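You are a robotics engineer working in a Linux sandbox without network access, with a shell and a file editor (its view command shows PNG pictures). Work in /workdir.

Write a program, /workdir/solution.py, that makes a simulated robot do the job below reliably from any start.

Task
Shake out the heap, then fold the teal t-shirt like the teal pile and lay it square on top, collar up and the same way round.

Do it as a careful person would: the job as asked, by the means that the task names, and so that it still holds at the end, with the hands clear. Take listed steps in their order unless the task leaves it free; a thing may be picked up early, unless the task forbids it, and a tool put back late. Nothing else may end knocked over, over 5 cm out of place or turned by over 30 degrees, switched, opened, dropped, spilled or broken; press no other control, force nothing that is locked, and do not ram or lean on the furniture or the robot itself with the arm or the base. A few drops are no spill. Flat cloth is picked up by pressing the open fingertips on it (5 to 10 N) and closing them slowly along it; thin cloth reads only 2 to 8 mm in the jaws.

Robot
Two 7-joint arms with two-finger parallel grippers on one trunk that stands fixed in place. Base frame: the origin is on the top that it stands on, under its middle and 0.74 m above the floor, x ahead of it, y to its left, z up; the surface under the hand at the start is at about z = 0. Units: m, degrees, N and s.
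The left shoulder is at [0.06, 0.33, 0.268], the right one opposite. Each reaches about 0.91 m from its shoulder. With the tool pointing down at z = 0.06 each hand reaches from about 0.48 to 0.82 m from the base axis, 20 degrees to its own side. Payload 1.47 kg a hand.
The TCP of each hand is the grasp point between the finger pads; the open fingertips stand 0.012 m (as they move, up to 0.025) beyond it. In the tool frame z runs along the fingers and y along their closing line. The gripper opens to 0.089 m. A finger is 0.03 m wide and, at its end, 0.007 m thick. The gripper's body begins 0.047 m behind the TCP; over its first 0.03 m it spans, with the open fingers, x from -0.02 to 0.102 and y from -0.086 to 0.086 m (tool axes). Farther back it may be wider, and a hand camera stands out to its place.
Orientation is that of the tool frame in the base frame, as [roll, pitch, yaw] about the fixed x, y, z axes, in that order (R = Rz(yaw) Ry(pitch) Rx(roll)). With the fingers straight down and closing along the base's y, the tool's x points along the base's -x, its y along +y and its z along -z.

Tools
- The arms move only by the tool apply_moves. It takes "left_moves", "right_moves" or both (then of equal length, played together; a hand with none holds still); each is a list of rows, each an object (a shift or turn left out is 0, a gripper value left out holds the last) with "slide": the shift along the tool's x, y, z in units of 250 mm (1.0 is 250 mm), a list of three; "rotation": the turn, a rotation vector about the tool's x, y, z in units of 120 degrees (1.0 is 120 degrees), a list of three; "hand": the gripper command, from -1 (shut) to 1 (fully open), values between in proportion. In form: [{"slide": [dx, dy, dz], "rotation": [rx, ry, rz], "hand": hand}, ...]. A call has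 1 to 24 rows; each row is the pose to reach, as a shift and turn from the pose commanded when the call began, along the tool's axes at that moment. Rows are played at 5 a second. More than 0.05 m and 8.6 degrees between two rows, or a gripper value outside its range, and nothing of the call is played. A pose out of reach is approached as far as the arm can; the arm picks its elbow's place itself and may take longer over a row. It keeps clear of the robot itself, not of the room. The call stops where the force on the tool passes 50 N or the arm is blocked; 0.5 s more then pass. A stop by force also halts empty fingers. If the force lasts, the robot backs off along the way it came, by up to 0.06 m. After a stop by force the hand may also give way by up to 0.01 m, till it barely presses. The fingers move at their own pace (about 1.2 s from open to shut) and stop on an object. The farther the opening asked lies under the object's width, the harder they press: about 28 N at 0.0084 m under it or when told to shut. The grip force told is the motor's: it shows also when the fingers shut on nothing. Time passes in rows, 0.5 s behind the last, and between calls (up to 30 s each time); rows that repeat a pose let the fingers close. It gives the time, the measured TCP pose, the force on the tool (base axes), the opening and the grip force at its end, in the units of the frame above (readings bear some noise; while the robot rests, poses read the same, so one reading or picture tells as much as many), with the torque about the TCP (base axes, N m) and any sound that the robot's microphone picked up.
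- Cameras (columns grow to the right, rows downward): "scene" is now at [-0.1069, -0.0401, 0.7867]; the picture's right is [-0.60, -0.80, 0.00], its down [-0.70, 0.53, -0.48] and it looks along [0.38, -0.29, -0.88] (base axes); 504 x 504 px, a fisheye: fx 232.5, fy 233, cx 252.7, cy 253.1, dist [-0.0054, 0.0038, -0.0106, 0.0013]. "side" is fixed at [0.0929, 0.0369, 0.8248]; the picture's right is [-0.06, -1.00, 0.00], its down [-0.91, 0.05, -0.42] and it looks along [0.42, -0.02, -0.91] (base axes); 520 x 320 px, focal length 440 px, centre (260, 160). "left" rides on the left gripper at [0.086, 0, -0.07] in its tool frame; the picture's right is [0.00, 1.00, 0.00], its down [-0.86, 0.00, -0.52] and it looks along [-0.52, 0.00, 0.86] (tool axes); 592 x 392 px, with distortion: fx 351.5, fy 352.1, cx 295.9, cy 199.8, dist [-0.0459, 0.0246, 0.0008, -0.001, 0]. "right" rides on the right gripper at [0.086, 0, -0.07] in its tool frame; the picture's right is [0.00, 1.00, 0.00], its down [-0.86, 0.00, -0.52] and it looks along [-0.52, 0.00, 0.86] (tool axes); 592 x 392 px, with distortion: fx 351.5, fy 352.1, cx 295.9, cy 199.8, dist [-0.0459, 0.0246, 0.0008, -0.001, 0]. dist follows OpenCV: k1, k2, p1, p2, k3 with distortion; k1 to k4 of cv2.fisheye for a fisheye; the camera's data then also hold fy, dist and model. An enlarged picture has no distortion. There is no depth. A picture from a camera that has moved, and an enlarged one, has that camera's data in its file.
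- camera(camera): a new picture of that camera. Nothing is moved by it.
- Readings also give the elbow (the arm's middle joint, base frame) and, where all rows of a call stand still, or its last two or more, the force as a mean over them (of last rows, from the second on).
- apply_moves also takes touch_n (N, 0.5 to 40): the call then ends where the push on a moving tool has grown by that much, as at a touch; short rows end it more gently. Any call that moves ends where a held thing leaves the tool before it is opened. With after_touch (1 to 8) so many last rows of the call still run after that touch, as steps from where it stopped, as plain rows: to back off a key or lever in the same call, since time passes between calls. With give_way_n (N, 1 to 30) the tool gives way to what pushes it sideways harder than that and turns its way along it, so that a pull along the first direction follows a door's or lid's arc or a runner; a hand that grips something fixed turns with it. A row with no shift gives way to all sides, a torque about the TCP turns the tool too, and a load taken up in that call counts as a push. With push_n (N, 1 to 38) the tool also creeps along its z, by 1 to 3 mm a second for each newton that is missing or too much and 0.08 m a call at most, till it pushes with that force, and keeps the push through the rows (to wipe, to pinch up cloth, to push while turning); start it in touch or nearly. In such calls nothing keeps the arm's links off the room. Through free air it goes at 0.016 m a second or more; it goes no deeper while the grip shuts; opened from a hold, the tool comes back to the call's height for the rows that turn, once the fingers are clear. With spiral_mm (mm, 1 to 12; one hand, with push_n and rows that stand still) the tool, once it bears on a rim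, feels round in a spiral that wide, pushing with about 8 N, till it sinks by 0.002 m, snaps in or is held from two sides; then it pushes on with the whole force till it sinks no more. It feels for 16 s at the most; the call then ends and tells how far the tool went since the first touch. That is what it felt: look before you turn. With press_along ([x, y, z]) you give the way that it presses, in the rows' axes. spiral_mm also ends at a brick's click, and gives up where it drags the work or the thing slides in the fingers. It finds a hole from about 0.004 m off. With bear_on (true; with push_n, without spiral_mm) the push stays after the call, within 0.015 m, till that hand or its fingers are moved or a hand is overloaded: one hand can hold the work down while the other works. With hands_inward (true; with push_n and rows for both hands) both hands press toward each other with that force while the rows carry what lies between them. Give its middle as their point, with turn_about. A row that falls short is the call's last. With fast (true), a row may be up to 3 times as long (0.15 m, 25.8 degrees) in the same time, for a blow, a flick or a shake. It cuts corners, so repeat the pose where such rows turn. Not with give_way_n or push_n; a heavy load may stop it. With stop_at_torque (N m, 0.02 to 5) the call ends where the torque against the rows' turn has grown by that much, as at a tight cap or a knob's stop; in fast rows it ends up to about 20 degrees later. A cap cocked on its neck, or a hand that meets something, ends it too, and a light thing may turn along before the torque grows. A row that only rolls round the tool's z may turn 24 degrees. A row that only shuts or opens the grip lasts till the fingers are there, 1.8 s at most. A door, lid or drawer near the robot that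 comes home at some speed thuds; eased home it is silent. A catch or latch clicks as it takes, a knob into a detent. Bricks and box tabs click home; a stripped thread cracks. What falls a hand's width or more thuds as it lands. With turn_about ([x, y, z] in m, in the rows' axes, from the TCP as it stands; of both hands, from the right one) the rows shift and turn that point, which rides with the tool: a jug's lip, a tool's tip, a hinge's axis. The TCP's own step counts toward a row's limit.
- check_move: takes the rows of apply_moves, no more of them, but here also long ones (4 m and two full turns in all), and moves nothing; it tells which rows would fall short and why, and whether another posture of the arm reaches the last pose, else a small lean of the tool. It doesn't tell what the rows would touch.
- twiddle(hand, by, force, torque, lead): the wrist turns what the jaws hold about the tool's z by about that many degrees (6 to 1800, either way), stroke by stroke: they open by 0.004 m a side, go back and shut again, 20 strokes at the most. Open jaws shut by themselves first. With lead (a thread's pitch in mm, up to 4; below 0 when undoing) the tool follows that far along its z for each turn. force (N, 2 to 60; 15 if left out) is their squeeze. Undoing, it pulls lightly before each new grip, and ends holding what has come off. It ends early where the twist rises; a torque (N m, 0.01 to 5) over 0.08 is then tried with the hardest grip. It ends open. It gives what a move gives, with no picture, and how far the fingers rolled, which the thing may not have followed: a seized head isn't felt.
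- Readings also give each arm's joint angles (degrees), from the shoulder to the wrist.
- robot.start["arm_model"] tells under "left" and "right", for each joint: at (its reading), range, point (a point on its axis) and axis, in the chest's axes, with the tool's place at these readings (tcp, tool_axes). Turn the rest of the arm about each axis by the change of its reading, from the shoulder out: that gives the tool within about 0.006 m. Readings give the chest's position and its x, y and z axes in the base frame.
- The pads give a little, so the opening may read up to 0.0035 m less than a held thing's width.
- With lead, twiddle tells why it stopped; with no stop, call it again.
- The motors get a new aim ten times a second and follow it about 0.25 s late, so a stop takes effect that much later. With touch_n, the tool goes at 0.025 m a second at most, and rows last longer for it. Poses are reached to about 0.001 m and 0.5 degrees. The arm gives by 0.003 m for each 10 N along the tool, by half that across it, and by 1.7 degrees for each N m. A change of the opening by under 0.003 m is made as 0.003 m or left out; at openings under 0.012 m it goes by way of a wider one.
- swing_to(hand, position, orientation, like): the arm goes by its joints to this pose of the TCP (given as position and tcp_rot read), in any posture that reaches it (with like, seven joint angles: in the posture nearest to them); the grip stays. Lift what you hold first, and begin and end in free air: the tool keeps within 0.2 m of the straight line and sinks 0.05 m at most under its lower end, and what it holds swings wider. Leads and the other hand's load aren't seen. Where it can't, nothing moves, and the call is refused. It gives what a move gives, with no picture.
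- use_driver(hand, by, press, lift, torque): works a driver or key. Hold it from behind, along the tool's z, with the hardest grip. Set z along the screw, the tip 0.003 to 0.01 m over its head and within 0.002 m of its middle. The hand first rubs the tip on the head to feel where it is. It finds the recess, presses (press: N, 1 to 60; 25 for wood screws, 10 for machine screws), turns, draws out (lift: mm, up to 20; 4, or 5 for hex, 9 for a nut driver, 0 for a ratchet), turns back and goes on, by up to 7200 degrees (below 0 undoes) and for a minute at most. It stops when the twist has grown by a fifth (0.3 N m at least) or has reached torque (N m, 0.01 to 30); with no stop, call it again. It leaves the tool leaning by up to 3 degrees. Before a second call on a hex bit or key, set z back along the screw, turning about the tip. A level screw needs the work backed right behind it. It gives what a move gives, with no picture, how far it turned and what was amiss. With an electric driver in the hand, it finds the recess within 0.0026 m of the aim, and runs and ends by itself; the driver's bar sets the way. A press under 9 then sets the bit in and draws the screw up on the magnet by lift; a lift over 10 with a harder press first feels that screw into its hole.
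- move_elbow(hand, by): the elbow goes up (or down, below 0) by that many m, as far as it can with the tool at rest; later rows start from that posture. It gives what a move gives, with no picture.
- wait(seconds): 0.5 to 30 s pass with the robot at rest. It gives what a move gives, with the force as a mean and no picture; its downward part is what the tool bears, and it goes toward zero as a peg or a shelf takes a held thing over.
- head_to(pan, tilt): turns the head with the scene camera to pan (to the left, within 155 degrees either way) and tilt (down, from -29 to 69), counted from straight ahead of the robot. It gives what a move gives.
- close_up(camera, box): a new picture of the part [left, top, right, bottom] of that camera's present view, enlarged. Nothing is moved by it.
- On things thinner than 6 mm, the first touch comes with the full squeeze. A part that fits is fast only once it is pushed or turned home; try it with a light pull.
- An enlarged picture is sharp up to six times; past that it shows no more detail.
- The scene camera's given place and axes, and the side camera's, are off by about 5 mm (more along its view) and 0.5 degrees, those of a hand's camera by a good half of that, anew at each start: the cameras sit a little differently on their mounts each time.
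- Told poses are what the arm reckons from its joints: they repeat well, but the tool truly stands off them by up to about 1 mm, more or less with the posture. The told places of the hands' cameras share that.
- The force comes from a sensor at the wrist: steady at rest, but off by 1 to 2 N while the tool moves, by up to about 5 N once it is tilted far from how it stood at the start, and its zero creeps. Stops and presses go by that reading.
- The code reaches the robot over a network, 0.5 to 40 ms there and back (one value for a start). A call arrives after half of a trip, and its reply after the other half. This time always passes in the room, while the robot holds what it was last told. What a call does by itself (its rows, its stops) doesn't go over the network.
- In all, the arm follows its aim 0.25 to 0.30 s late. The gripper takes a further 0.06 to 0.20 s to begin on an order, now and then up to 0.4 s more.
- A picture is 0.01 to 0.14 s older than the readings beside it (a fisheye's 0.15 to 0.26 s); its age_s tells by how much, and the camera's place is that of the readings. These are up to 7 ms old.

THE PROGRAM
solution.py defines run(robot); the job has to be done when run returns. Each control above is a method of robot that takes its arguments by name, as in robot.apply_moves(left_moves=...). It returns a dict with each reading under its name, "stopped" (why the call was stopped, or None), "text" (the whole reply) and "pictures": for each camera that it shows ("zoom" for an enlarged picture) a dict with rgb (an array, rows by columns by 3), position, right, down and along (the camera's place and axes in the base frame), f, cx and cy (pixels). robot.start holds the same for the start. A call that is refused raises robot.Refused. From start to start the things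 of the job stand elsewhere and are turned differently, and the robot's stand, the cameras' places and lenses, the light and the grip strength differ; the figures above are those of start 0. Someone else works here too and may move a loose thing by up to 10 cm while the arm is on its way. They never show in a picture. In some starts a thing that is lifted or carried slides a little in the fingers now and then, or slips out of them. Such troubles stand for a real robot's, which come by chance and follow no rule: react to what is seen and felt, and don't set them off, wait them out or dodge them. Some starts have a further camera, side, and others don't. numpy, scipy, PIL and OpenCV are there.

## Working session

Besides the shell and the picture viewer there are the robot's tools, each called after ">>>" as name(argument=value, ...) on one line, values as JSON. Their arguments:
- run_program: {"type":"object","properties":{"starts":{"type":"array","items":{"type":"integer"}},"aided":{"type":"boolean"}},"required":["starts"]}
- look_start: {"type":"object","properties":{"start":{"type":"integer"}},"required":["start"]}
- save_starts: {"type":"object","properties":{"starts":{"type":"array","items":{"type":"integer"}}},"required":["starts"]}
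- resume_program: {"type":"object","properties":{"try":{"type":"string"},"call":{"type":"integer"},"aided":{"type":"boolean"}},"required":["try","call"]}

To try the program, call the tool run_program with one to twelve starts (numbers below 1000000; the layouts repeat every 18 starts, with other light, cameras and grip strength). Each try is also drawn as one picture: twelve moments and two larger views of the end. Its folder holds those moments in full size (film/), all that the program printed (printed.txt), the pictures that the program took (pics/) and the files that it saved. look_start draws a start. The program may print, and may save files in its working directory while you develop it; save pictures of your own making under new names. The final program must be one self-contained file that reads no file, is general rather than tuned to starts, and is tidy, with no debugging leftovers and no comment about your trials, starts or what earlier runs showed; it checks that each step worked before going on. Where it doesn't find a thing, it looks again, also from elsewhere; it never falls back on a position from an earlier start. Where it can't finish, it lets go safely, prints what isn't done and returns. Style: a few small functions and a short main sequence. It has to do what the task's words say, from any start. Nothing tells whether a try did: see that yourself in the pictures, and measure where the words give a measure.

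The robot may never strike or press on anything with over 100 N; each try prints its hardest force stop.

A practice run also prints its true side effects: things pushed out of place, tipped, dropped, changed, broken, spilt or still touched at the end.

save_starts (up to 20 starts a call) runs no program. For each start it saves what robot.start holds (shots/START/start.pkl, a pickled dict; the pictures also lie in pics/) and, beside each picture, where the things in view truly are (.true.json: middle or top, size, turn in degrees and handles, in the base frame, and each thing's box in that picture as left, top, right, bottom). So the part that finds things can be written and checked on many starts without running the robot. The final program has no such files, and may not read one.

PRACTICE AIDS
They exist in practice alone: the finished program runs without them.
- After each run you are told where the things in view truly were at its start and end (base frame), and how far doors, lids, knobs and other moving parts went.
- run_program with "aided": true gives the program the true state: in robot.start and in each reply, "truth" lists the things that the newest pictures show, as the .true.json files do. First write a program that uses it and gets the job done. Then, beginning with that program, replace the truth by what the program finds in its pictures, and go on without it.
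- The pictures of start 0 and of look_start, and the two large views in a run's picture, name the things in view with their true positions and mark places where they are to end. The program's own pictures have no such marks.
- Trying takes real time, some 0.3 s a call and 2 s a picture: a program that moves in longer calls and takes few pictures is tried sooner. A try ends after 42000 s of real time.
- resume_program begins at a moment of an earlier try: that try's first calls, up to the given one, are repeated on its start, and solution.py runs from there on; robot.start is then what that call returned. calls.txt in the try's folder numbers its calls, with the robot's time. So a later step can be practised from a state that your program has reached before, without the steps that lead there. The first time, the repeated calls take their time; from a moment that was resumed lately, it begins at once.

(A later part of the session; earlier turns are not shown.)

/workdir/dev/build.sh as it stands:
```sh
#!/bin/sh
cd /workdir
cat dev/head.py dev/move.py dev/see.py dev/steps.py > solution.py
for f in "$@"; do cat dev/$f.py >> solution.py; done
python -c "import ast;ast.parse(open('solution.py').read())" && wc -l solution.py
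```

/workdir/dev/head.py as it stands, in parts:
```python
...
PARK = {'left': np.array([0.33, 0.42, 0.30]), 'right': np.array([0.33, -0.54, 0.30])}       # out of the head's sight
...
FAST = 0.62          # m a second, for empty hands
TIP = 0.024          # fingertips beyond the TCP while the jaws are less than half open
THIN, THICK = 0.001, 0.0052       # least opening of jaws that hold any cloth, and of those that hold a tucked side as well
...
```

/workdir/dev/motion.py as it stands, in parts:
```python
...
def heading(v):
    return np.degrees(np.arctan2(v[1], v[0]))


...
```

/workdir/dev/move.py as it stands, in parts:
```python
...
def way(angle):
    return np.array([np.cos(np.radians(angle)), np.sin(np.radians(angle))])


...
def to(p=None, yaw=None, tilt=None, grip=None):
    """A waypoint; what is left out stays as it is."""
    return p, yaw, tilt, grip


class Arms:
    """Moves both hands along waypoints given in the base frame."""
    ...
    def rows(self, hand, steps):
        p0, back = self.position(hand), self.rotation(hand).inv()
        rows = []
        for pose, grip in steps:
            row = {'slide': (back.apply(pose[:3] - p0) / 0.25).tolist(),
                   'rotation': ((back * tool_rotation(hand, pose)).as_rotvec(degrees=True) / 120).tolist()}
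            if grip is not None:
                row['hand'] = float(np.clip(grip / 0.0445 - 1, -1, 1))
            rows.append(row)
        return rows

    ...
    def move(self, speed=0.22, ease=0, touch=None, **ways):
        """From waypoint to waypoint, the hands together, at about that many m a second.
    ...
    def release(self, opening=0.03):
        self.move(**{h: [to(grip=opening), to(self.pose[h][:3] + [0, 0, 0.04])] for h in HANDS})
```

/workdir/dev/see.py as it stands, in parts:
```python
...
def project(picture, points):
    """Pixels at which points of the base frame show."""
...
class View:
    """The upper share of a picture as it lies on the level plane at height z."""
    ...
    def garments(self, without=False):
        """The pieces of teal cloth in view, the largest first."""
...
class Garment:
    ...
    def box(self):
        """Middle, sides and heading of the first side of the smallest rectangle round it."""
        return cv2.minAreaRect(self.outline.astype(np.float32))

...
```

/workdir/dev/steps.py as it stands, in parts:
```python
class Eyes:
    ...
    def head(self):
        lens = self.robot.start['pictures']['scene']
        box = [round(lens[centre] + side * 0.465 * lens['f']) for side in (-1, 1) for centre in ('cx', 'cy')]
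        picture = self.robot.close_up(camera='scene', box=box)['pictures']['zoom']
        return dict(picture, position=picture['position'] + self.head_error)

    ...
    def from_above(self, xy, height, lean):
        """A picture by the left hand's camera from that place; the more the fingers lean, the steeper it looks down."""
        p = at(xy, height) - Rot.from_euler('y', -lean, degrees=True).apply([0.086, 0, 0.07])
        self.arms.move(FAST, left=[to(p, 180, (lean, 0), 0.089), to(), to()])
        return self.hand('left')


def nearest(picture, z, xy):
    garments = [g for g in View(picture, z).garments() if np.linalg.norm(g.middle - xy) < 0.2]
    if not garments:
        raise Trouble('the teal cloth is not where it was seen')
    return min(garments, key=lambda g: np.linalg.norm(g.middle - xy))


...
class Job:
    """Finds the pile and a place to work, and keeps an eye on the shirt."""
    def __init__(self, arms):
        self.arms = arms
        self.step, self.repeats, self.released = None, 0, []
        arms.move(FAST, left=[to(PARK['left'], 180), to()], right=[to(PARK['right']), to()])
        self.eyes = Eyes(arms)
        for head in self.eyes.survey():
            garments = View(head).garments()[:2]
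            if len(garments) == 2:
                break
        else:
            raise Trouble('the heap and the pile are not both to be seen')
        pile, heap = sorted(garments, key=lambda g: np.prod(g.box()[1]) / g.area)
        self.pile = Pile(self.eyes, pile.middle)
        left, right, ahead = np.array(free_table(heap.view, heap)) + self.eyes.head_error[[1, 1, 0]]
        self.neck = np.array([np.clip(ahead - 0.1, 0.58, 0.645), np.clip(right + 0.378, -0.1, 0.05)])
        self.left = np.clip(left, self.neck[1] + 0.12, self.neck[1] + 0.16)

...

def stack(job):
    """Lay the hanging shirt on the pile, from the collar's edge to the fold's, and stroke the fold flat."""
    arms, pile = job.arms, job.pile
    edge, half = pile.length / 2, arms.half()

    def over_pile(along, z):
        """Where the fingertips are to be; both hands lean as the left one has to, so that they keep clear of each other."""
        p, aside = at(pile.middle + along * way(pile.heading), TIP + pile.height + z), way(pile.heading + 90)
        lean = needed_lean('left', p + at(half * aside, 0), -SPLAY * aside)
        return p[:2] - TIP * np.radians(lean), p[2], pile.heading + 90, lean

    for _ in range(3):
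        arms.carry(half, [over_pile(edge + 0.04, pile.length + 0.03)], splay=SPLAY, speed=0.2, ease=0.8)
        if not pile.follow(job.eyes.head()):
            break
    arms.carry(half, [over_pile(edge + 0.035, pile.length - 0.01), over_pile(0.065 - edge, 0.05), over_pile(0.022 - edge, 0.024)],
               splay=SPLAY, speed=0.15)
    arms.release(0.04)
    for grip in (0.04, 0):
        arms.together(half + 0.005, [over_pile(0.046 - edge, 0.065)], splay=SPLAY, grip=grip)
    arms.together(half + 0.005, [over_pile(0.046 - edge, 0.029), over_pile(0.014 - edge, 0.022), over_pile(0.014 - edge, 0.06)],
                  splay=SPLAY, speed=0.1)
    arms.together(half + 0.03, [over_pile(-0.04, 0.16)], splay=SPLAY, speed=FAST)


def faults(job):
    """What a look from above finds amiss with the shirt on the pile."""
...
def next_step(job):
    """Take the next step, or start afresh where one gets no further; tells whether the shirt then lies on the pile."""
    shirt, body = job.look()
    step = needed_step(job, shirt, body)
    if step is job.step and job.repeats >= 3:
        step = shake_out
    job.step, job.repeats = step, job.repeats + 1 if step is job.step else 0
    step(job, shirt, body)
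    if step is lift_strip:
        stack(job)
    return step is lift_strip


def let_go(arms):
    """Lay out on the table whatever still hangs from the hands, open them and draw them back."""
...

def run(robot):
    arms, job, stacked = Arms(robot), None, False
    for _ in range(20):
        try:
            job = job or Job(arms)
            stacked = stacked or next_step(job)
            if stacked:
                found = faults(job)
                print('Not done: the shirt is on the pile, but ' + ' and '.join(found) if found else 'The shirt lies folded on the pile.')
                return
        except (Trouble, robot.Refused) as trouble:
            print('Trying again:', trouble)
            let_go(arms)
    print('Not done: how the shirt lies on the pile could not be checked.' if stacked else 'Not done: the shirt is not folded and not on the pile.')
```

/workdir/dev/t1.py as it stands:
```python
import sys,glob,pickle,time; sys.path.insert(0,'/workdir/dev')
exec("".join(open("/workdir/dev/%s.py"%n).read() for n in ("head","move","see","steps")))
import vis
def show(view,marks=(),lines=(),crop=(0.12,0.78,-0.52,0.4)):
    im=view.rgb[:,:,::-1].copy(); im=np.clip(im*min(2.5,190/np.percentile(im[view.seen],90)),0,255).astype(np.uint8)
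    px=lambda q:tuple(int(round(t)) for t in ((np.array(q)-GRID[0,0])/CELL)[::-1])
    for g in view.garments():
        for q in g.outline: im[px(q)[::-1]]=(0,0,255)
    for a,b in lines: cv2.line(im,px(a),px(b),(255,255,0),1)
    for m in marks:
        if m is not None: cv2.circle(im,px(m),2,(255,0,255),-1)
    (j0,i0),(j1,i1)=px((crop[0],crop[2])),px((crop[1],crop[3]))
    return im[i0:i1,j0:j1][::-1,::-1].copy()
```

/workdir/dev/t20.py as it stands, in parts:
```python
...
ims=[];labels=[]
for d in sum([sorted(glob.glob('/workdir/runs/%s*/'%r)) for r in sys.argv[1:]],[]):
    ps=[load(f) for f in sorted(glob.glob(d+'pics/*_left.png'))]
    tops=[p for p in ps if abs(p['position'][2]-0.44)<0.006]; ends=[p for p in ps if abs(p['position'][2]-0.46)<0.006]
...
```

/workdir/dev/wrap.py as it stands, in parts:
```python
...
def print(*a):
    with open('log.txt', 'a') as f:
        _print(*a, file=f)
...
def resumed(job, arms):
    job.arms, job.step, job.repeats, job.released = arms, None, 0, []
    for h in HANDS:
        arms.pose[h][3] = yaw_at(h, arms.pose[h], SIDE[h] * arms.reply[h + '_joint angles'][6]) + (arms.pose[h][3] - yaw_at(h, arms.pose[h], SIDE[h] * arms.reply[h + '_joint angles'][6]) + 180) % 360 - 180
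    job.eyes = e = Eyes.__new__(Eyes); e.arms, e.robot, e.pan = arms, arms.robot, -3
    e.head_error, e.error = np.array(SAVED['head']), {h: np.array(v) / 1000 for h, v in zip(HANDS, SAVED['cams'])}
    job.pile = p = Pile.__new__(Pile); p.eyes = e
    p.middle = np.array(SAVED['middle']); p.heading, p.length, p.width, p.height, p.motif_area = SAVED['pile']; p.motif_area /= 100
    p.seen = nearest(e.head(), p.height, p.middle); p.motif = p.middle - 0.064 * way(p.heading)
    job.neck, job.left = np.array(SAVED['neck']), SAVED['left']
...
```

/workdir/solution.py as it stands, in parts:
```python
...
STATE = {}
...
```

```bash
cd /workdir; python - <<'E'
s=open('dev/steps.py').read()
def rep(a,b):
    global s
    assert s.count(a)==1,a
    s=s.replace(a,b)
rep("self.step, self.repeats, self.released = None, 0, []","self.step, self.repeats, self.released, self.stacked = None, 0, [], False")
rep("left=[to(PARK['left'], 180), to()], right=[to(PARK['right']), to()])","left=[to(PARK['left'], 180, grip=OPEN), to()], right=[to(PARK['right'], grip=OPEN), to()])")
rep("(lean, 0), 0.089)","(lean, 0), OPEN)")
rep("""    arms.release(0.04)
""","""    arms.release(0.04)
    job.stacked = True
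""")
rep('''"""Take the next step, or start afresh where one gets no further; tells whether the shirt then lies on the pile."""''','''"""Take the step that the shirt needs, or shake it out afresh where that step gets no further."""''')
rep("""        stack(job)
    return step is lift_strip
""","""        stack(job)
""")
a=s.index("def run(")
s=s[:a]+'''def run(robot):
    arms, job = Arms(robot), None
    for _ in range(20):
        try:
            job = job or Job(arms)
            if not job.stacked:
                next_step(job)
            if job.stacked:
                found = faults(job)
                print('Not done: the shirt is on the pile, but ' + ' and '.join(found) if found else 'The shirt lies folded on the pile.')
                return
        except (Trouble, robot.Refused) as trouble:
            print('Trying again:', trouble)
            let_go(arms)
    stacked = job and job.stacked
    print('Not done: how the shirt lies on the pile could not be checked.' if stacked else 'Not done: the shirt is not folded and stacked.')
'''
open('dev/steps.py','w').write(s)
s=open('dev/head.py').read()
rep("TIP = 0.024 ","OPEN = 0.089         # widest opening of the jaws\nTIP = 0.024 ")
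open('dev/head.py','w').write(s)
s=open('dev/move.py').read()
rep("grip / 0.0445 - 1","2 * grip / OPEN - 1")
open('dev/move.py','w').write(s)
s=open('dev/wrap.py').read()
rep("job.released = arms, None, 0, []","job.released, job.stacked = arms, None, 0, [], False")
open('dev/wrap.py','w').write(s)
E
dev/build.sh var wrap; python dev/smoke.py 2>&1 | grep -v END | tail; dev/build.sh; sed -n '/^# -* the job/,$p' solution.py; awk '{ if (length($0)>m) m=length($0) } END {print m}' solution.py
```

```text
928 solution.py
The shirt lies folded on the pile.

166.79999999999998 112
The shirt lies folded on the pile.
The shirt lies folded on the pile.

169.95000000000005 113
787 solution.py
# ---------------------------------------------------------------- the job

class Job:
    """Finds the pile and a place to work, and keeps an eye on the shirt."""

    def __init__(self, arms):
        self.arms = arms
        self.step, self.repeats, self.released, self.stacked = None, 0, [], False
        arms.move(FAST, left=[to(PARK['left'], 180, grip=OPEN), to()], right=[to(PARK['right'], grip=OPEN), to()])
        self.eyes = Eyes(arms)
        for head in self.eyes.survey():
            garments = View(head).garments()[:2]
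            if len(garments) == 2:
                break
        else:
            raise Trouble('the heap and the pile are not both to be seen')
        pile, heap = sorted(garments, key=lambda g: np.prod(g.box()[1]) / g.area)
        self.pile = Pile(self.eyes, pile.middle)
        left, right, ahead = np.array(free_table(heap.view, heap)) + self.eyes.head_error[[1, 1, 0]]
        self.neck = np.array([np.clip(ahead - 0.1, 0.58, 0.645), np.clip(right + 0.378, -0.1, 0.05)])
        self.left = np.clip(left, self.neck[1] + 0.12, self.neck[1] + 0.16)

    def look(self):
        """The shirt as it lies on the table, and its body if it lies open."""
        self.arms.park()
        for head in self.eyes.survey():
            self.pile.follow(head)
            for shirt in View(head).garments(self.pile.covers(head)):
                return shirt, find_body(shirt, self.pile)
        raise Trouble('the shirt is not to be seen')


def reach(spots):
    """How far the arms must reach for these spots, and how far across each other."""
    return max(np.linalg.norm(spots[h] - SHOULDER[h][:2]) for h in HANDS) + max(0, spots['right'][1] - spots['left'][1])


def approach(job, shirt, spots, yaws, opening, radius=0.13, slack=0):
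    """Bring the hands over two spots of the shirt; tells just where these are, seen from close by, and gives the views."""
    arms, shifts, views = job.arms, {}, {}
    for h in HANDS:
        arms.swing(h, READY[h], yaws[h])
    arms.move(FAST, **{h: [to(at(spots[h], 0.17), yaws[h], (0, 0), opening), to()] for h in HANDS})
    for h in HANDS:
        picture = job.eyes.hand(h)
        views[h] = View(picture, share=0.57)
        views[h].seen &= ~job.pile.covers(picture)
        shifts[h], agreement = offset(views[h], shirt.view, spots[h], radius)
        if agreement < 0.55 or np.linalg.norm(shifts[h]) > 0.03 + slack:
            raise Trouble('the shirt has been moved')
    return {h: spots[h] + shifts[h] * (np.linalg.norm(shifts[h]) > slack) for h in HANDS}, views


def pinch(arms, spots, opening, thickness=THIN):
    """Press the open fingertips on the cloth and close them; again and wider where they take too little."""
    arms.move(FAST, **{h: [to(at(spots[h], TIP + 0.045))] * 2 for h in spots})
    short = list(spots)
    for width, least in ((opening, thickness), (opening + 0.01, THIN), (opening + 0.02, THIN)):
        arms.move(**{h: [to(grip=width), to(at(spots[h], TIP + 0.015))] for h in short})
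        arms.play({h: [(arms.pose[h], w) for w in [width] * 6 + [0]] for h in short}, push_n=7.5)
        for h in short:
            arms.pose[h][2] = arms.position(h)[2]
        short = [h for h in short if not (arms.holds(h) and arms.opening(h) > least)]
        if not short:
            return
    raise Trouble('the cloth did not come between the fingers')


def spots_to_shake(job, shirt, body):
    """Where the hands take the shirt to shake it: by its ends, and at further attempts by other spots than the last time."""
    if job.repeats:
        pairs = [pair for pair in shirt.pairs() if any(all(math.dist(spot, p) > 0.1 for p in job.released) for spot in pair)]
    else:
        pairs = [shirt.ends(body.across)] if body else []
    pairs = [pair for pair in pairs if math.dist(*pair) > 0.17] or [shirt.ends()]
    return min((dict(zip(HANDS, pairs[job.repeats // 2 % len(pairs)][::order])) for order in (1, -1)), key=reach)


def shake_out(job, shirt, body):
    """Shake the shirt by its outermost ends and lay it face up, with the hem where the hands can take it."""
    arms, y = job.arms, job.neck[1] - 0.115
    if max(shirt.box()[1]) < 0.3:
        arms.swing('left', READY['left'], 180)
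        shirt = nearest(job.eyes.from_above(shirt.middle - (0.02, 0), 0.48, 22), FLAT, shirt.middle)
    spots, wrists = spots_to_shake(job, shirt, body), {'left': 66, 'right': 140}
    spots, _ = approach(job, shirt, spots, {h: yaw_at(h, spots[h], wrists[h]) for h in HANDS}, 0.035, 0.05, 0.012)
    pinch(arms, spots, 0.035)
    widest = np.clip(arms.half(), 0.84 * job.pile.length, 0.23)
    arms.move(**{h: to(at(spots[h], 0.12)) for h in HANDS})
    arms.carry(min(arms.half() + 0.02, widest - 0.03), [((0.46, y), 0.40, 90)], wrists)
    arms.carry(widest, [((0.46, y), 0.40, 90)], wrists, touch=4)
    half = arms.half()
    arms.shake()
    head = job.eyes.head()
    reaches_table = any(g.outline[:, 0].min() < 0.465 for g in View(head).garments(job.pile.covers(head)))
    more = 0.11 if reaches_table else 0
    if motif_of(View(head, 0.31 - more).yellow & around((0.5, y), 0.15))[1] > 0.8 * job.pile.motif_area:
        arms.carry(half - 0.004, [((0.33 - 0.7 * more, y), 0.31 + more, 90), ((0.60 + 0.3 * more, y), 0.07, 90)], wrists)
    else:
        x, hem = max(0.41, 0.23 + half), job.left - 0.05
        arms.carry(half - 0.012, [((x + 0.02, hem - 0.08), 0.42 + more, 140), ((x, hem), 0.41 + more, 180)], wrists, ease=0.8)
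        arms.carry(half - 0.014, [((x, hem), 0.35 + more, 180)] + [((x, hem - 0.27), z, 175) for z in (0.08 + more, 0.08)], wrists)
    arms.release(0.035)
    job.released = [arms.position(h)[:2] for h in HANDS]


def hem_corners(body):
    hem = unit(body.corner(1) - body.corner(-1))
    return {h: body.corner(SIDE[h]) + 0.015 * body.along - SIDE[h] * 0.018 * hem for h in HANDS}


def lay_flat(job, shirt, body):
    """Shake the shirt by its hem corners and draw it out on the table, neck first."""
    arms, length, spots = job.arms, 2.12 * job.pile.length, hem_corners(body)
    start = (heading(spots['left'] - spots['right']) + 90) % 360 - 90
    turn = LIE + 90 - start

    def below_neck(distance, aside=0):
        return job.neck - distance * way(LIE) + aside * way(LIE + 90)

    yaws = {h: arms.best_yaw(h, start - 90, [(spots[h], 0)] + [(below_neck(d, SIDE[h] * 0.14), turn) for d in (0, length)]) for h in HANDS}
    spots, _ = approach(job, shirt, spots, yaws, 0.03)
    pinch(arms, spots, 0.03)
    half = arms.half()
    arms.carry(half, [((spots['left'] + spots['right']) / 2 + 0.1 * body.along, 0.25, start + 0.3 * turn),
                      (below_neck(0.22), 0.45, start + 0.7 * turn), (below_neck(0.22), 0.53, LIE + 90)])
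    arms.shake()
    arms.carry(half, [(below_neck(-0.02), length + 0.025, LIE + 90, 25 * way(LIE))], speed=0.16, ease=1.1)
    arms.carry(half, [(below_neck(-0.01), length - 0.005, LIE + 90), (below_neck(length - 0.065), 0.075, LIE + 90, (0, 0)),
                      (below_neck(length - 0.02), TIP + 0.012, LIE + 90)])
    arms.release()


def untucked_sides(job, shirt, body):
    """The sides of the shirt that are still to be tucked under: 1 for the left one, -1 for the right."""
    beyond = {s: (s * (body.v - shirt.motif @ body.across)).max() - job.pile.width / 2 for s in (1, -1)}
    return [s for s in beyond if beyond[s] > 0.04 or (beyond[s] > beyond[-s] and beyond[s] + beyond[-s] > 0.032)]


def tuck(job, shirt, body):
    """Lift one side by its fold line till it hangs, and lay it down again outward, so that it ends up underneath."""
    side, *other = untucked_sides(job, shirt, body)
    arms, out, width = job.arms, side * body.across, job.pile.width
    if other:
        line, pulls = width / 2 - 0.003, {'left': 0.065, 'right': 0.065}
        hem = (body.corner(1) + body.corner(-1)) / 2 + (width / 2 - 0.008) * out
    else:
        line, pulls = width / 2 - 0.001, {'left': 0.012, 'right': 0.004}
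        hem = body.corner(-side) + (width - 0.02) * out
    near, far = (body.peak(shirt.outline, shirt.motif + s * 0.05 * out) for s in (1, -1))
    shoulder = (near + far) / 2 - 0.039 * body.along + line * out
    spots = {'left': shoulder, 'right': body.point(np.polyval(body.hem, hem @ body.across) + 0.022, hem @ body.across)}
    yaws = {h: arms.best_yaw(h, heading(out), [(spots[h] + v * out, 0) for v in (-0.12, 0, pulls[h])]) for h in HANDS}
    spots, views = approach(job, shirt, spots, yaws, 0.035)
    spots['left'] = shoulder - near + body.peak(GRID[views['left'].teal & views['left'].seen], near + spots['left'] - shoulder)
    pinch(arms, spots, 0.035)
    lifts = {'left': 0.142, 'right': 0.11}
    up = {h: [(-0.35 * z, 0.55 * z), (-0.85 * z, z)] for h, z in lifts.items()}
    down = {h: [(-0.7 * z, 0.75 * z), (-0.03, 0.025), (pulls[h], 0.012)] for h, z in lifts.items()}
    for path in (up, down):
        arms.move(0.15, **{h: [to(at(spots[h] + SIDE[h] * 0.003 * body.along + v * out, TIP + z)) for v, z in path[h]] for h in HANDS})
        arms.check_hold()
    arms.release()


def lift_strip(job, shirt, body):
    """Take the strip, with the sides under it, where it is to be folded, and lift it till both halves hang."""
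    arms, pile = job.arms, job.pile
    middle = body.middle_at(shirt.motif @ body.along - (pile.length / 2 - np.linalg.norm(pile.middle - pile.motif)) - 0.014)
    across = heading(body.middle_at(body.u.max() - 0.05) - middle) + 93     # the right hand's pinch, made first, draws it askew
    aside = way(across)
    spots = {h: middle + SIDE[h] * 0.068 * aside for h in HANDS}
    yaws = {h: arms.best_yaw(h, across - 90, [(spots[h], 0), (pile.middle, pile.heading + 90 - across)], SIDE[h] * aside) for h in HANDS}
    middle = sum(approach(job, shirt, spots, yaws, 0.05)[0].values()) / 2
    left, right = middle + 0.05 * aside, middle - 0.05 * aside
    arms.move(FAST, right=to(at(right, 0.1)), left=to(at(left + 0.035 * aside, 0.15)))
    pinch(arms, {'right': right}, 0.05, THICK)
    arms.move(right=to(at(right - 0.009 * aside, TIP + 0.01), tilt=(SPLAY + 7) * aside))
    pinch(arms, {'left': left}, 0.05, THICK)
    arms.carry(0.059, [(middle, TIP + z, across, (0, 0)) for z in (0.05, pile.height + pile.length + 0.055)], splay=SPLAY, speed=0.15, ease=0.8)


def stack(job):
    """Lay the hanging shirt on the pile, from the collar's edge to the fold's, and stroke the fold flat."""
    arms, pile = job.arms, job.pile
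    edge, half = pile.length / 2, arms.half()

    def over_pile(along, z):
        """Where the fingertips are to be; both hands lean as the left one has to, so that they keep clear of each other."""
        p, aside = at(pile.middle + along * way(pile.heading), TIP + pile.height + z), way(pile.heading + 90)
        lean = needed_lean('left', p + at(half * aside, 0), -SPLAY * aside)
        return p[:2] - TIP * np.radians(lean), p[2], pile.heading + 90, lean

    for _ in range(3):
        arms.carry(half, [over_pile(edge + 0.04, pile.length + 0.03)], splay=SPLAY, speed=0.2, ease=0.8)
        if not pile.follow(job.eyes.head()):
            break
    arms.carry(half, [over_pile(edge + 0.035, pile.length - 0.01), over_pile(0.065 - edge, 0.05), over_pile(0.022 - edge, 0.024)],
               splay=SPLAY, speed=0.15)
    arms.release(0.04)
    job.stacked = True
    for grip in (0.04, 0):
        arms.together(half + 0.005, [over_pile(0.046 - edge, 0.065)], splay=SPLAY, grip=grip)
    arms.together(half + 0.005, [over_pile(0.046 - edge, 0.029), over_pile(0.014 - edge, 0.022), over_pile(0.014 - edge, 0.06)],
                  splay=SPLAY, speed=0.1)
    arms.together(half + 0.03, [over_pile(-0.04, 0.16)], splay=SPLAY, speed=FAST)


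def faults(job):
    """What a look from above finds amiss with the shirt on the pile."""
    pile = job.pile
    job.arms.park(['right'])
    job.arms.swing('left', READY['left'], 180)
    top = nearest(job.eyes.from_above(pile.middle + (0.11, 0), 0.46, 8), pile.height + 0.025, pile.middle)
    job.arms.park()
    extent = abs((top.outline - pile.middle) @ np.array([way(pile.heading), way(pile.heading + 90)]).T).max(0)
    beyond = (extent - (pile.length / 2, pile.width / 2)).max()
    found = []
    if beyond > 0.02:
        found.append('it sticks out by %.1f cm' % (100 * beyond))
    if top.motif is None or np.linalg.norm(top.motif - pile.motif) > 0.025:
        found.append('its print is not over that of the pile')
    return found


def needed_step(job, shirt, body):
    """The step that the shirt needs next, as it lies now."""
    spread = body is not None and body.length > 1.8 * job.pile.length
    if body is None or (spread and shirt.motif_area < 0.5 * job.pile.motif_area):
        return shake_out
    if spread and body.fault < 0.0035 and abs(heading(body.along) - LIE) < 20:
        return tuck if untucked_sides(job, shirt, body) else lift_strip
    return lay_flat if body.width > 1.55 * job.pile.width and reach(hem_corners(body)) < 0.76 else shake_out


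def next_step(job):
    """Take the step that the shirt needs, or shake it out afresh where that step gets no further."""
    shirt, body = job.look()
    step = needed_step(job, shirt, body)
    if step is job.step and job.repeats >= 3:
        step = shake_out
    job.step, job.repeats = step, job.repeats + 1 if step is job.step else 0
    step(job, shirt, body)
    if step is lift_strip:
        stack(job)


def let_go(arms):
    """Lay out on the table whatever still hangs from the hands, open them and draw them back."""
    holding = [h for h in HANDS if arms.holds(h) and arms.pose[h][2] > 0.2]
    try:
        for h in set(HANDS) - set(holding):
            arms.move(0.25, **{h: [to(grip=0.04), to(arms.pose[h][:3] + 0.12 * (SHOULDER[h] - arms.pose[h][:3]) + [0, 0, 0.03])]})
            arms.park([h])
        if holding:
            middle = np.mean([arms.pose[h][:3] for h in holding], 0)
            arms.move(0.25, **{h: [to(arms.pose[h][:3] - middle + p, tilt=(0, 0)) for p in ((0.3, -0.15, middle[2]), (0.6, -0.15, 0.08))] for h in holding})
    except (Trouble, arms.robot.Refused) as trouble:
        print('While letting go:', trouble)
    arms.reply = arms.robot.apply_moves(left_moves=[{'hand': 0}], right_moves=[{'hand': 0}])


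def run(robot):
    arms, job = Arms(robot), None
    for _ in range(20):
        try:
            job = job or Job(arms)
            if not job.stacked:
                next_step(job)
            if job.stacked:
                found = faults(job)
                print('Not done: the shirt is on the pile, but ' + ' and '.join(found) if found else 'The shirt lies folded on the pile.')
                return
        except (Trouble, robot.Refused) as trouble:
            print('Trying again:', trouble)
            let_go(arms)
    stacked = job and job.stacked
    print('Not done: how the shirt lies on the pile could not be checked.' if stacked else 'Not done: the shirt is not folded and stacked.')
156
```

```bash
cd /workdir; cp solution.py tmp/solution_027.py; grep -c "STATE\|pickle" solution.py
```

```text
0
```

>>> run_program(starts=[1009,731042,731047,1013,90000,90003], aided=false)

```text
start 1009: the program ran to its end; ended at 182 s after 103 calls; force stops 0; side effects: none; picture: runs/027_start1009/film.png
truly, at the start (base frame, m): teal t-shirt middle [0.441, 0.033, 0.032], its own corners (two of the hem, then the upper outer ends) [[0.445, -0.046, 0.001], [0.436, 0.026, 0.001], [0.539, 0.082, 0.001], [0.364, -0.022, 0.001]], the middle of its top edge [0.463, 0.117, 0.005], 21% lying open; folded teal t-shirt middle [0.32, 0.274, 0.031], turned -91.0 degrees; folded teal t-shirt middle [0.318, 0.276, 0.01], turned -93.0 degrees; storm peg middle [0.36, 0.47, 0.008], turned -82.0 degrees; laundry tray middle [0.597, 0.339, 0.03], turned -88.0 degrees; storm peg middle [0.42, 0.47, 0.008], turned -100.0 degrees; peg tin middle [0.25, 0.47, 0.02], turned -90.0 degrees
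truly, at the end (base frame, m): teal t-shirt middle [0.313, 0.277, 0.057], its own corners (two of the hem, then the upper outer ends) [[0.387, 0.337, 0.046], [0.399, 0.225, 0.046], [0.368, 0.265, 0.048], [0.366, 0.289, 0.045]], the middle of its top edge [0.429, 0.271, 0.043], 28% lying open; folded orange shorts middle [0.329, -0.524, 0.024], turned -89.0 degrees; folded orange shorts middle [0.309, -0.527, 0.008], turned -91.0 degrees; storm peg middle [0.36, 0.47, 0.008], turned -82.0 degrees; peg tin middle [0.25, 0.47, 0.02], turned -90.0 degrees; folded teal t-shirt middle [0.32, 0.274, 0.031], turned -91.0 degrees; storm peg middle [0.42, 0.47, 0.008], turned -100.0 degrees; folded teal t-shirt middle [0.318, 0.276, 0.01], turned -93.0 degrees; orange shorts middle [0.613, -0.5, 0.038], its own corners (two of the hem, then the upper outer ends) [[0.568, -0.489, 0.005], [0.577, -0.619, 0.005], [0.681, -0.618, 0.01], [0.707, -0.47, 0.006]], the middle of its top edge [0.634, -0.575, 0.005], 18% lying open; laundry tray middle [0.597, 0.339, 0.03], turned -88.0 degrees; laundry tray middle [0.62, -0.52, 0.03], turned -90.0 degrees
The shirt lies folded on the pile.

start 731042: the program ran to its end; ended at 183 s after 103 calls; force stops 0; side effects: none; picture: runs/027_start731042/film.png
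truly, at the start (base frame, m): teal t-shirt middle [0.441, -0.067, 0.032], its own corners (two of the hem, then the upper outer ends) [[0.445, -0.146, 0.001], [0.436, -0.074, 0.001], [0.539, -0.018, 0.001], [0.364, -0.122, 0.001]], the middle of its top edge [0.463, 0.017, 0.005], 21% lying open; folded teal t-shirt middle [0.302, 0.167, 0.031], turned -69.0 degrees; folded teal t-shirt middle [0.3, 0.171, 0.01], turned -71.0 degrees; laundry tray middle [0.603, 0.247, 0.03], turned -93.0 degrees; storm peg middle [0.36, 0.37, 0.008], turned -82.0 degrees; storm peg middle [0.42, 0.37, 0.008], turned -100.0 degrees
truly, at the end (base frame, m): teal t-shirt middle [0.296, 0.164, 0.055], its own corners (two of the hem, then the upper outer ends) [[0.364, 0.252, 0.047], [0.403, 0.138, 0.047], [0.364, 0.155, 0.058], [0.339, 0.176, 0.059]], the middle of its top edge [0.395, 0.205, 0.043], 29% lying open; folded orange shorts middle [0.329, -0.624, 0.024], turned -89.0 degrees; storm peg middle [0.36, 0.37, 0.008], turned -82.0 degrees; folded orange shorts middle [0.309, -0.627, 0.008], turned -91.0 degrees; peg tin middle [0.25, 0.37, 0.02], turned -90.0 degrees; storm peg middle [0.42, 0.37, 0.008], turned -100.0 degrees; folded teal t-shirt middle [0.302, 0.167, 0.031], turned -69.0 degrees; folded teal t-shirt middle [0.3, 0.171, 0.01], turned -71.0 degrees; orange shorts middle [0.613, -0.6, 0.038], its own corners (two of the hem, then the upper outer ends) [[0.568, -0.589, 0.005], [0.577, -0.719, 0.005], [0.681, -0.718, 0.01], [0.707, -0.57, 0.006]], the middle of its top edge [0.634, -0.675, 0.005], 18% lying open; laundry tray middle [0.62, -0.62, 0.03], turned -90.0 degrees; laundry tray middle [0.603, 0.247, 0.03], turned -93.0 degrees
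Not done: the shirt is on the pile, but it sticks out by 2.0 cm

start 731047: the program ran to its end; ended at 170 s after 101 calls; force stops 0; side effects: none; picture: runs/027_start731047/film.png
truly, at the start (base frame, m): teal t-shirt middle [0.459, -0.073, 0.032], its own corners (two of the hem, then the upper outer ends) [[0.455, 0.006, 0.001], [0.464, -0.066, 0.001], [0.361, -0.123, 0.001], [0.536, -0.018, 0.001]], the middle of its top edge [0.437, -0.157, 0.005], 20% lying open; folded teal t-shirt middle [0.302, 0.146, 0.031], turned -94.0 degrees; folded teal t-shirt middle [0.3, 0.145, 0.01], turned -96.0 degrees; laundry tray middle [0.602, 0.236, 0.03], turned -96.0 degrees; storm peg middle [0.36, 0.37, 0.008], turned -82.0 degrees; storm peg middle [0.42, 0.37, 0.008], turned -100.0 degrees; peg tin middle [0.25, 0.37, 0.02], turned -90.0 degrees
truly, at the end (base frame, m): teal t-shirt middle [0.297, 0.148, 0.056], its own corners (two of the hem, then the upper outer ends) [[0.389, 0.187, 0.047], [0.386, 0.093, 0.047], [0.342, 0.126, 0.06], [0.358, 0.152, 0.055]], the middle of its top edge [0.409, 0.134, 0.043], 28% lying open; folded orange shorts middle [0.329, -0.624, 0.024], turned -89.0 degrees; storm peg middle [0.36, 0.37, 0.008], turned -82.0 degrees; folded orange shorts middle [0.309, -0.627, 0.008], turned -91.0 degrees; peg tin middle [0.25, 0.37, 0.02], turned -90.0 degrees; storm peg middle [0.42, 0.37, 0.008], turned -100.0 degrees; folded teal t-shirt middle [0.302, 0.146, 0.031], turned -94.0 degrees; orange shorts middle [0.613, -0.6, 0.038], its own corners (two of the hem, then the upper outer ends) [[0.568, -0.589, 0.005], [0.577, -0.719, 0.005], [0.681, -0.718, 0.01], [0.707, -0.57, 0.006]], the middle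 of its top edge [0.634, -0.675, 0.005], 18% lying open; folded teal t-shirt middle [0.3, 0.145, 0.01], turned -96.0 degrees; laundry tray middle [0.62, -0.62, 0.03], turned -90.0 degrees; laundry tray middle [0.602, 0.236, 0.03], turned -96.0 degrees
The shirt lies folded on the pile.

start 1013: the program ran to its end; ended at 174 s after 102 calls; force stops 0; side effects: none; picture: runs/027_start1013/film.png
truly, at the start (base frame, m): teal t-shirt middle [0.441, -0.067, 0.032], its own corners (two of the hem, then the upper outer ends) [[0.445, -0.146, 0.001], [0.436, -0.074, 0.001], [0.539, -0.018, 0.001], [0.364, -0.122, 0.001]], the middle of its top edge [0.463, 0.017, 0.005], 21% lying open; folded teal t-shirt middle [0.288, 0.194, 0.031], turned -97.0 degrees; folded teal t-shirt middle [0.287, 0.191, 0.01], turned -100.0 degrees; laundry tray middle [0.61, 0.256, 0.03], turned -89.0 degrees; storm peg middle [0.42, 0.37, 0.008], turned -100.0 degrees; storm peg middle [0.36, 0.37, 0.008], turned -82.0 degrees; peg tin middle [0.25, 0.37, 0.02], turned -90.0 degrees; folded orange shorts middle [0.329, -0.624, 0.024], turned -89.0 degrees; folded orange shorts middle [0.309, -0.627, 0.008], turned -91.0 degrees; orange shorts middle [0.613, -0.6, 0.038], its own corners (two of the hem, then the upper outer ends) [[0.568, -0.589, 0.005], [0.577, -0.719, 0.005], [0.681, -0.718, 0.01], [0.707, -0.57, 0.006]], the middle of its top edge [0.634, -0.675, 0.005], 18% lying open
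truly, at the end (base frame, m): teal t-shirt middle [0.28, 0.193, 0.056], its own corners (two of the hem, then the upper outer ends) [[0.361, 0.231, 0.048], [0.344, 0.163, 0.049], [0.338, 0.17, 0.051], [0.304, 0.209, 0.057]], the middle of its top edge [0.396, 0.188, 0.043], 29% lying open; folded orange shorts middle [0.329, -0.624, 0.024], turned -89.0 degrees; storm peg middle [0.36, 0.37, 0.008], turned -82.0 degrees; folded orange shorts middle [0.309, -0.627, 0.008], turned -91.0 degrees; peg tin middle [0.25, 0.37, 0.02], turned -90.0 degrees; storm peg middle [0.42, 0.37, 0.008], turned -100.0 degrees; folded teal t-shirt middle [0.288, 0.194, 0.031], turned -97.0 degrees; folded teal t-shirt middle [0.287, 0.191, 0.01], turned -100.0 degrees; orange shorts middle [0.613, -0.6, 0.038], its own corners (two of the hem, then the upper outer ends) [[0.568, -0.589, 0.005], [0.577, -0.719, 0.005], [0.681, -0.718, 0.01], [0.707, -0.57, 0.006]], the middle of its top edge [0.634, -0.675, 0.005], 18% lying open; laundry tray middle [0.62, -0.62, 0.03], turned -90.0 degrees; laundry tray middle [0.61, 0.256, 0.03], turned -89.0 degrees
The shirt lies folded on the pile.

start 90000: the program ran to its end; ended at 166 s after 103 calls; force stops 0; side effects: none; picture: runs/027_start90000/film.png
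truly, at the start (base frame, m): teal t-shirt middle [0.441, -0.067, 0.032], its own corners (two of the hem, then the upper outer ends) [[0.445, -0.146, 0.001], [0.436, -0.074, 0.001], [0.539, -0.018, 0.001], [0.364, -0.122, 0.001]], the middle of its top edge [0.463, 0.017, 0.005], 21% lying open; folded teal t-shirt middle [0.304, 0.184, 0.031], turned -110.0 degrees; folded teal t-shirt middle [0.303, 0.19, 0.01], turned -113.0 degrees; laundry tray middle [0.619, 0.245, 0.03], turned -90.0 degrees; storm peg middle [0.42, 0.37, 0.008], turned -100.0 degrees; storm peg middle [0.36, 0.37, 0.008], turned -82.0 degrees; peg tin middle [0.25, 0.37, 0.02], turned -90.0 degrees
truly, at the end (base frame, m): teal t-shirt middle [0.298, 0.189, 0.054], its own corners (two of the hem, then the upper outer ends) [[0.414, 0.25, 0.043], [0.345, 0.135, 0.057], [0.331, 0.159, 0.056], [0.354, 0.193, 0.053]], the middle of its top edge [0.401, 0.135, 0.043], 31% lying open; folded orange shorts middle [0.329, -0.624, 0.024], turned -89.0 degrees; storm peg middle [0.36, 0.37, 0.008], turned -82.0 degrees; folded orange shorts middle [0.309, -0.627, 0.008], turned -91.0 degrees; peg tin middle [0.25, 0.37, 0.02], turned -90.0 degrees; storm peg middle [0.42, 0.37, 0.008], turned -100.0 degrees; folded teal t-shirt middle [0.304, 0.184, 0.031], turned -110.0 degrees; folded teal t-shirt middle [0.303, 0.19, 0.01], turned -113.0 degrees; orange shorts middle [0.613, -0.6, 0.038], its own corners (two of the hem, then the upper outer ends) [[0.568, -0.589, 0.005], [0.577, -0.719, 0.005], [0.681, -0.718, 0.01], [0.707, -0.57, 0.006]], the middle of its top edge [0.634, -0.675, 0.005], 18% lying open; laundry tray middle [0.62, -0.62, 0.03], turned -90.0 degrees; laundry tray middle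 [0.619, 0.245, 0.03], turned -90.0 degrees
The shirt lies folded on the pile.

start 90003: the program ran to its end; ended at 164 s after 101 calls; force stops 0; side effects: none; picture: runs/027_start90003/film.png
truly, at the start (base frame, m): teal t-shirt middle [0.459, -0.073, 0.032], its own corners (two of the hem, then the upper outer ends) [[0.455, 0.006, 0.001], [0.464, -0.066, 0.001], [0.361, -0.123, 0.001], [0.536, -0.018, 0.001]], the middle of its top edge [0.437, -0.157, 0.005], 20% lying open; folded teal t-shirt middle [0.306, 0.182, 0.031], turned -103.0 degrees; folded teal t-shirt middle [0.304, 0.184, 0.01], turned -105.0 degrees; laundry tray middle [0.61, 0.212, 0.03], turned -91.0 degrees
truly, at the end (base frame, m): teal t-shirt middle [0.296, 0.178, 0.056], its own corners (two of the hem, then the upper outer ends) [[0.394, 0.213, 0.048], [0.348, 0.143, 0.055], [0.329, 0.138, 0.067], [0.335, 0.18, 0.054]], the middle of its top edge [0.402, 0.15, 0.043], 28% lying open; folded orange shorts middle [0.329, -0.624, 0.024], turned -89.0 degrees; folded orange shorts middle [0.309, -0.627, 0.008], turned -91.0 degrees; storm peg middle [0.36, 0.37, 0.008], turned -82.0 degrees; peg tin middle [0.25, 0.37, 0.02], turned -90.0 degrees; storm peg middle [0.42, 0.37, 0.008], turned -100.0 degrees; folded teal t-shirt middle [0.306, 0.182, 0.031], turned -103.0 degrees; folded teal t-shirt middle [0.304, 0.184, 0.01], turned -105.0 degrees; orange shorts middle [0.613, -0.6, 0.038], its own corners (two of the hem, then the upper outer ends) [[0.568, -0.589, 0.005], [0.577, -0.719, 0.005], [0.681, -0.718, 0.01], [0.707, -0.57, 0.006]], the middle of its top edge [0.634, -0.675, 0.005], 18% lying open; laundry tray middle [0.62, -0.62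, 0.03], turned -90.0 degrees
The shirt lies folded on the pile.
```

```bash
cd /workdir; python dev/t20.py 027
```

```text
027_start1009 pile 218x178 u +123/-113 v far +101/-93 near +87/-85 box 236x194 turn +0.0 fill 0.89 print +4 -2
027_start1013 pile 216x179 u +123/-121 v far +96/-99 near +84/-89 box 237x196 turn +3.4 fill 0.88 print -0 -1
027_start731042 pile 217x179 u +110/-115 v far +111/-98 near +88/-88 box 225x208 turn +0.2 fill 0.87 print -5 -3
027_start731047 pile 211x175 u +115/-108 v far +94/-95 near +85/-87 box 221x190 turn +0.8 fill 0.91 print +1 -2
027_start90000 pile 215x180 u +118/-116 v far +109/-106 near +87/-89 box 235x214 turn -2.1 fill 0.85 print -2 -4
027_start90003 pile 213x182 u +118/-111 v far +83/-104 near +77/-97 box 227x186 turn +2.0 fill 0.90 print +4 -11
```

View /workdir/tmp/v.png

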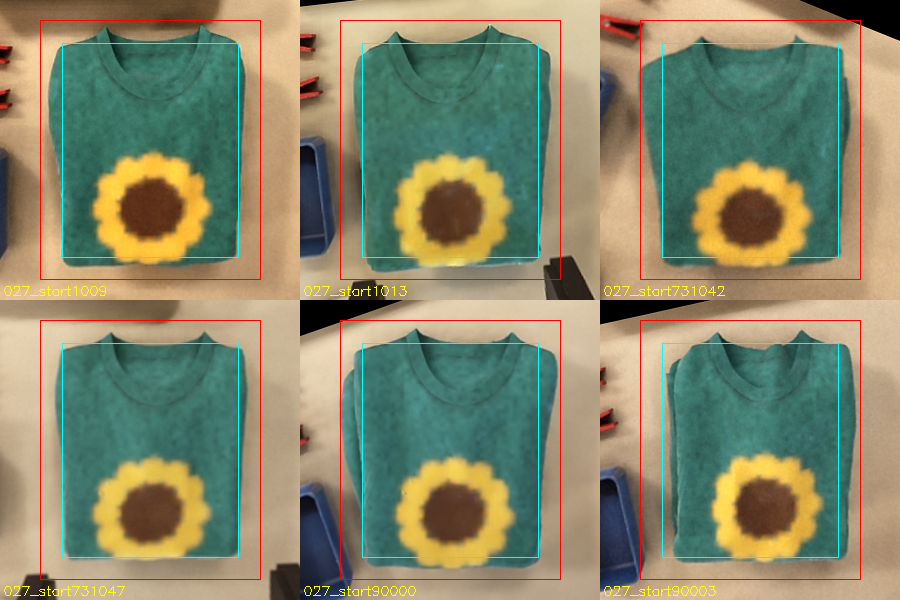

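```bash
cd /workdir; ls runs/027_start90000/pics | grep png | tr '\n' ' '; ls runs/021_start43/pics | wc -l; cat dev/t10.py; grep -n "close_up\|camera" runs/027_start90000/calls.txt | cut -c1-100
```

```text
000_left.png 000_right.png 000_scene.png 000_side.png 003_left.png 004_right.png 006_zoom.png 007_zoom.png 010_left.png 012_left.png 014_zoom.png 018_left.png 023_left.png 024_right.png 034_zoom.png 040_zoom.png 046_left.png 047_right.png 062_zoom.png 067_left.png 068_right.png 078_zoom.png 083_left.png 084_right.png 094_zoom.png 099_left.png 100_right.png 113_zoom.png 125_left.png 0
"""t10.py RUN starts: last three looks (flat, one side tucked, strip), rotated upright round the print"""
exec(open('/workdir/dev/t1.py').read())
import re
run=sys.argv[1]; rows=[[],[],[]]; labels=[[],[],[]]
for s in sys.argv[2:]:
    d='/workdir/runs/%s_start%s/'%(run,s); log=open(d+'log.txt').read()
    he=np.array(eval(re.search(r'head error (\[.*?\])',log).group(1)))
    fs=sorted(glob.glob(d+'*look_scene.pkl'))[-3:]
    for k,f in enumerate(fs):
        p,t,r=pickle.load(open(f,'rb')); p=dict(p,position=p['position']+he)
        v=View(p); gs=[g for g in v.garments() if g.area>0.055]
        if not gs: continue
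        g=gs[0]; c=g.motif if g.motif is not None else g.middle
        a=np.arange(0.22,-0.3,-0.0015); b=np.arange(0.24 if k<2 else 0.15,-0.24 if k<2 else -0.15,-0.0015); 
        b=np.arange(0.19,-0.25,-0.0015)
        U,V=np.meshgrid(a,b,indexing='ij'); Pn=c+U[...,None]*way(30)+V[...,None]*way(120)
        uv=project(p,np.dstack([Pn,np.full(U.shape,0.006)])).astype(np.float32)
        im=cv2.remap(p['rgb'][:,:,::-1].copy(),uv,None,cv2.INTER_CUBIC)
        im=np.clip(im*min(2.5,190/np.percentile(im,90)),0,255).astype(np.uint8)
        rows[k].append(im); labels[k].append(s)
vis.sheet(sum(rows,[]),len(rows[0]),labels=sum(labels,[]))
3:3 3.2 s camera
4:4 3.3 s camera
6:6 4.5 s close_up
7:7 4.6 s close_up
9:9 5.7 s camera
11:11 7.1 s camera
13:13 8.5 s close_up
16:16 11.9 s camera
20:20 18.0 s camera
21:21 18.1 s camera
29:29 33.0 s close_up
34:34 43.0 s close_up
38:38 53.4 s camera
39:39 53.5 s camera
50:50 79.8 s close_up
54:54 86.8 s camera
55:55 86.9 s camera
63:63 102.1 s close_up
67:67 108.0 s camera
68:68 108.1 s camera
76:76 122.4 s close_up
80:80 130.1 s camera
81:81 130.1 s camera
92:92 149.4 s close_up
102:102 165.3 s camerals: cannot access 'runs/021_start43/pics': No such file or directory
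```

```bash
cd /workdir; cat > dev/t28.py <<'E'
"""t28.py RUN...: flat / one side / strip / final, aligned on collar and print, with edge distances"""
import sys,glob,json,pickle,cv2,numpy as np; sys.path.insert(0,'/workdir/dev'); import vis
exec(''.join(open('/workdir/dev/%s.py'%n).read() for n in ('head','move','see','steps')))
def load(f):
    if f.endswith('pkl'): return pickle.load(open(f,'rb'))[0]
    p=json.load(open(f[:-3]+'json')); p['rgb']=cv2.imread(f)[:,:,::-1].copy(); p['position']=np.array(p['position']); return p
def pics(d):
    if glob.glob(d+'*.pkl'):
        heads=[load(f) for f in sorted(glob.glob(d+'*look_scene.pkl'))][-3:]; lefts=[load(f) for f in sorted(glob.glob(d+'*_left.pkl'))]
    else:
        heads=[load(f) for f in sorted(glob.glob(d+'pics/*zoom.png'))][-4:-1]; lefts=[load(f) for f in sorted(glob.glob(d+'pics/*_left.png'))]
    return heads,[p for p in lefts if abs(p['position'][2]-0.44)<0.006],[p for p in lefts if abs(p['position'][2]-0.46)<0.008]
def frame(g,ang):
    al,ac=way(ang),way(ang+90); pk=[]
    for s in (1,-1):
        q=g.outline[abs((g.outline-g.motif)@ac-s*0.05)<0.022]; pk.append(q[q@al>(q@al).max()-0.004].mean(0))
    c=(pk[0]+pk[1])/2
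    return c,heading(c-g.motif),np.linalg.norm(pk[0]-pk[1])
def rect(p,c,ang,z,res=0.00125):
    U,V=np.meshgrid(np.arange(0.02,-0.25,-res),np.arange(0.13,-0.13,-res),indexing='ij')
    P=c+U[...,None]*way(ang)+V[...,None]*way(ang+90)
    im=cv2.remap(p['rgb'][:,:,::-1].copy(),project(p,np.dstack([P,np.full(U.shape,z)])).astype(np.float32),None,cv2.INTER_CUBIC)
    im=np.clip(im*min(2.5,200/np.percentile(im,90)),0,255).astype(np.uint8)
    for v in (0.09,-0.09): cv2.line(im,(int((0.13-v)/res),0),(int((0.13-v)/res),300),(255,255,0))
    return im
cols=[];T=[]
for d in sum([sorted(glob.glob('/workdir/runs/%s*/'%r)) for r in sys.argv[1:]],[]):
    heads,tops,ends=pics(d)
    if not ends or len(heads)<3: continue
    xy=tops[1]['position'][:2]-(0.11,0); top=nearest(tops[1],0.038,xy); m,sides,pa=top.box(); m=np.array(m); pa+=90*max(range(4),key=lambda k:way(pa+90*k)@(m-top.motif))
    col=[];text='%-17s'%d[14:-1];row=[]
    for k,(p,z,ang) in enumerate([(h,0.008,30) for h in heads]+[(ends[0],0.06,pa)]):
        g=nearest(p,z,xy) if k==3 else [g for g in View(p,z).garments() if g.area>0.055][0]
        c,a,gap=frame(g,ang); u,v=(g.outline-c)@way(a),(g.outline-c)@way(a+90)
        e=lambda lo,hi:(1000*v[(u>lo)&(u<hi)].max(),1000*v[(u>lo)&(u<hi)].min())
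        if k==1: text+=' one %+.0f %+.0f'%(e(-0.06,0)[0],e(-0.23,-0.2)[0]); row+=[e(-0.06,0)[0],e(-0.23,-0.2)[0]]
        if k>=2: text+=' | %s sh %+.0f/%+.0f mid %+.0f/%+.0f fold %+.0f/%+.0f gap %.0f'%(('strip','final')[k-2],*e(-0.06,0),*e(-0.12,-0.08),*e(-0.22,-0.19),1000*gap); row+=[*e(-0.06,0),*e(-0.12,-0.08),*e(-0.22,-0.19),1000*gap]
        if k==2: text+=' hem %+.0f/%+.0f'%e(-0.42,-0.38); row+=e(-0.42,-0.38)
        if k==3: text+=' off %+.0f %+.0f turn %+.1f'%(1000*(c-m)@way(pa),1000*(c-m)@way(pa+90),(a-pa+180)%360-180); row+=[1000*(c-m)@way(pa),1000*(c-m)@way(pa+90),(a-pa+180)%360-180]
        col.append(rect(p,c,a,z))
    print(text); T.append(row); im=np.vstack(col); cv2.putText(im,d[14:-1].replace('_start',' '),(3,12),0,0.45,(0,255,255)); cols.append(im)
print(np.round(np.mean(T,0)).astype(int).tolist()); print(np.round(np.std(T,0)).astype(int).tolist())
c,a,gap=frame(top,pa); u,v=(top.outline-c)@way(a),(top.outline-c)@way(a+90)
print('pile itself sh %+.0f/%+.0f mid %+.0f/%+.0f fold %+.0f/%+.0f gap %.0f off %.0f'%(*e(-0.06,0),*e(-0.12,-0.08),*e(-0.22,-0.19),1000*gap,1000*(c-m)@way(pa)))
cv2.imwrite('/workdir/tmp/v.png',np.hstack(cols[-9:]))
E
python dev/t28.py 019 020 025 027
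```

```text
019_start26       one +76 +79 | strip sh +79/-85 mid +81/-83 fold +85/-78 gap 103 hem +92/-81 | final sh +87/-101 mid +86/-98 fold +81/-83 gap 93 off +112 +7 turn +1.1
019_start29       one +86 +77 | strip sh +89/-90 mid +90/-87 fold +89/-80 gap 100 hem +99/-79 | final sh +104/-94 mid +102/-93 fold +88/-82 gap 92 off +109 +4 turn +1.7
019_start39       one +80 +78 | strip sh +89/-84 mid +90/-82 fold +88/-78 gap 102 hem +93/-81 | final sh +104/-90 mid +101/-91 fold +84/-82 gap 97 off +110 +5 turn +1.8
019_start40       one +79 +82 | strip sh +83/-93 mid +86/-85 fold +91/-67 gap 103 hem +107/-49 | final sh +94/-100 mid +93/-98 fold +86/-69 gap 96 off +115 +1 turn +2.1
019_start50       one +77 +76 | strip sh +79/-87 mid +80/-84 fold +85/-80 gap 100 hem +99/-74 | final sh +91/-108 mid +91/-106 fold +80/-86 gap 84 off +119 +9 turn +1.0
019_start53       one +84 +77 | strip sh +86/-95 mid +86/-90 fold +87/-82 gap 103 hem +94/-79 | final sh +105/-85 mid +100/-86 fold +78/-91 gap 85 off +106 +4 turn -0.4Traceback (most recent call last):
  File "/workdir/dev/t28.py", line 33, in <module>
    g=nearest(p,z,xy) if k==3 else [g for g in View(p,z).garments() if g.area>0.055][0]
                                   ~~~~~~~~~~~~~~~~~~~~~~~~~~~~~~~~~~~~~~~~~~~~~~~~~^^^
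IndexError: list index out of range
```

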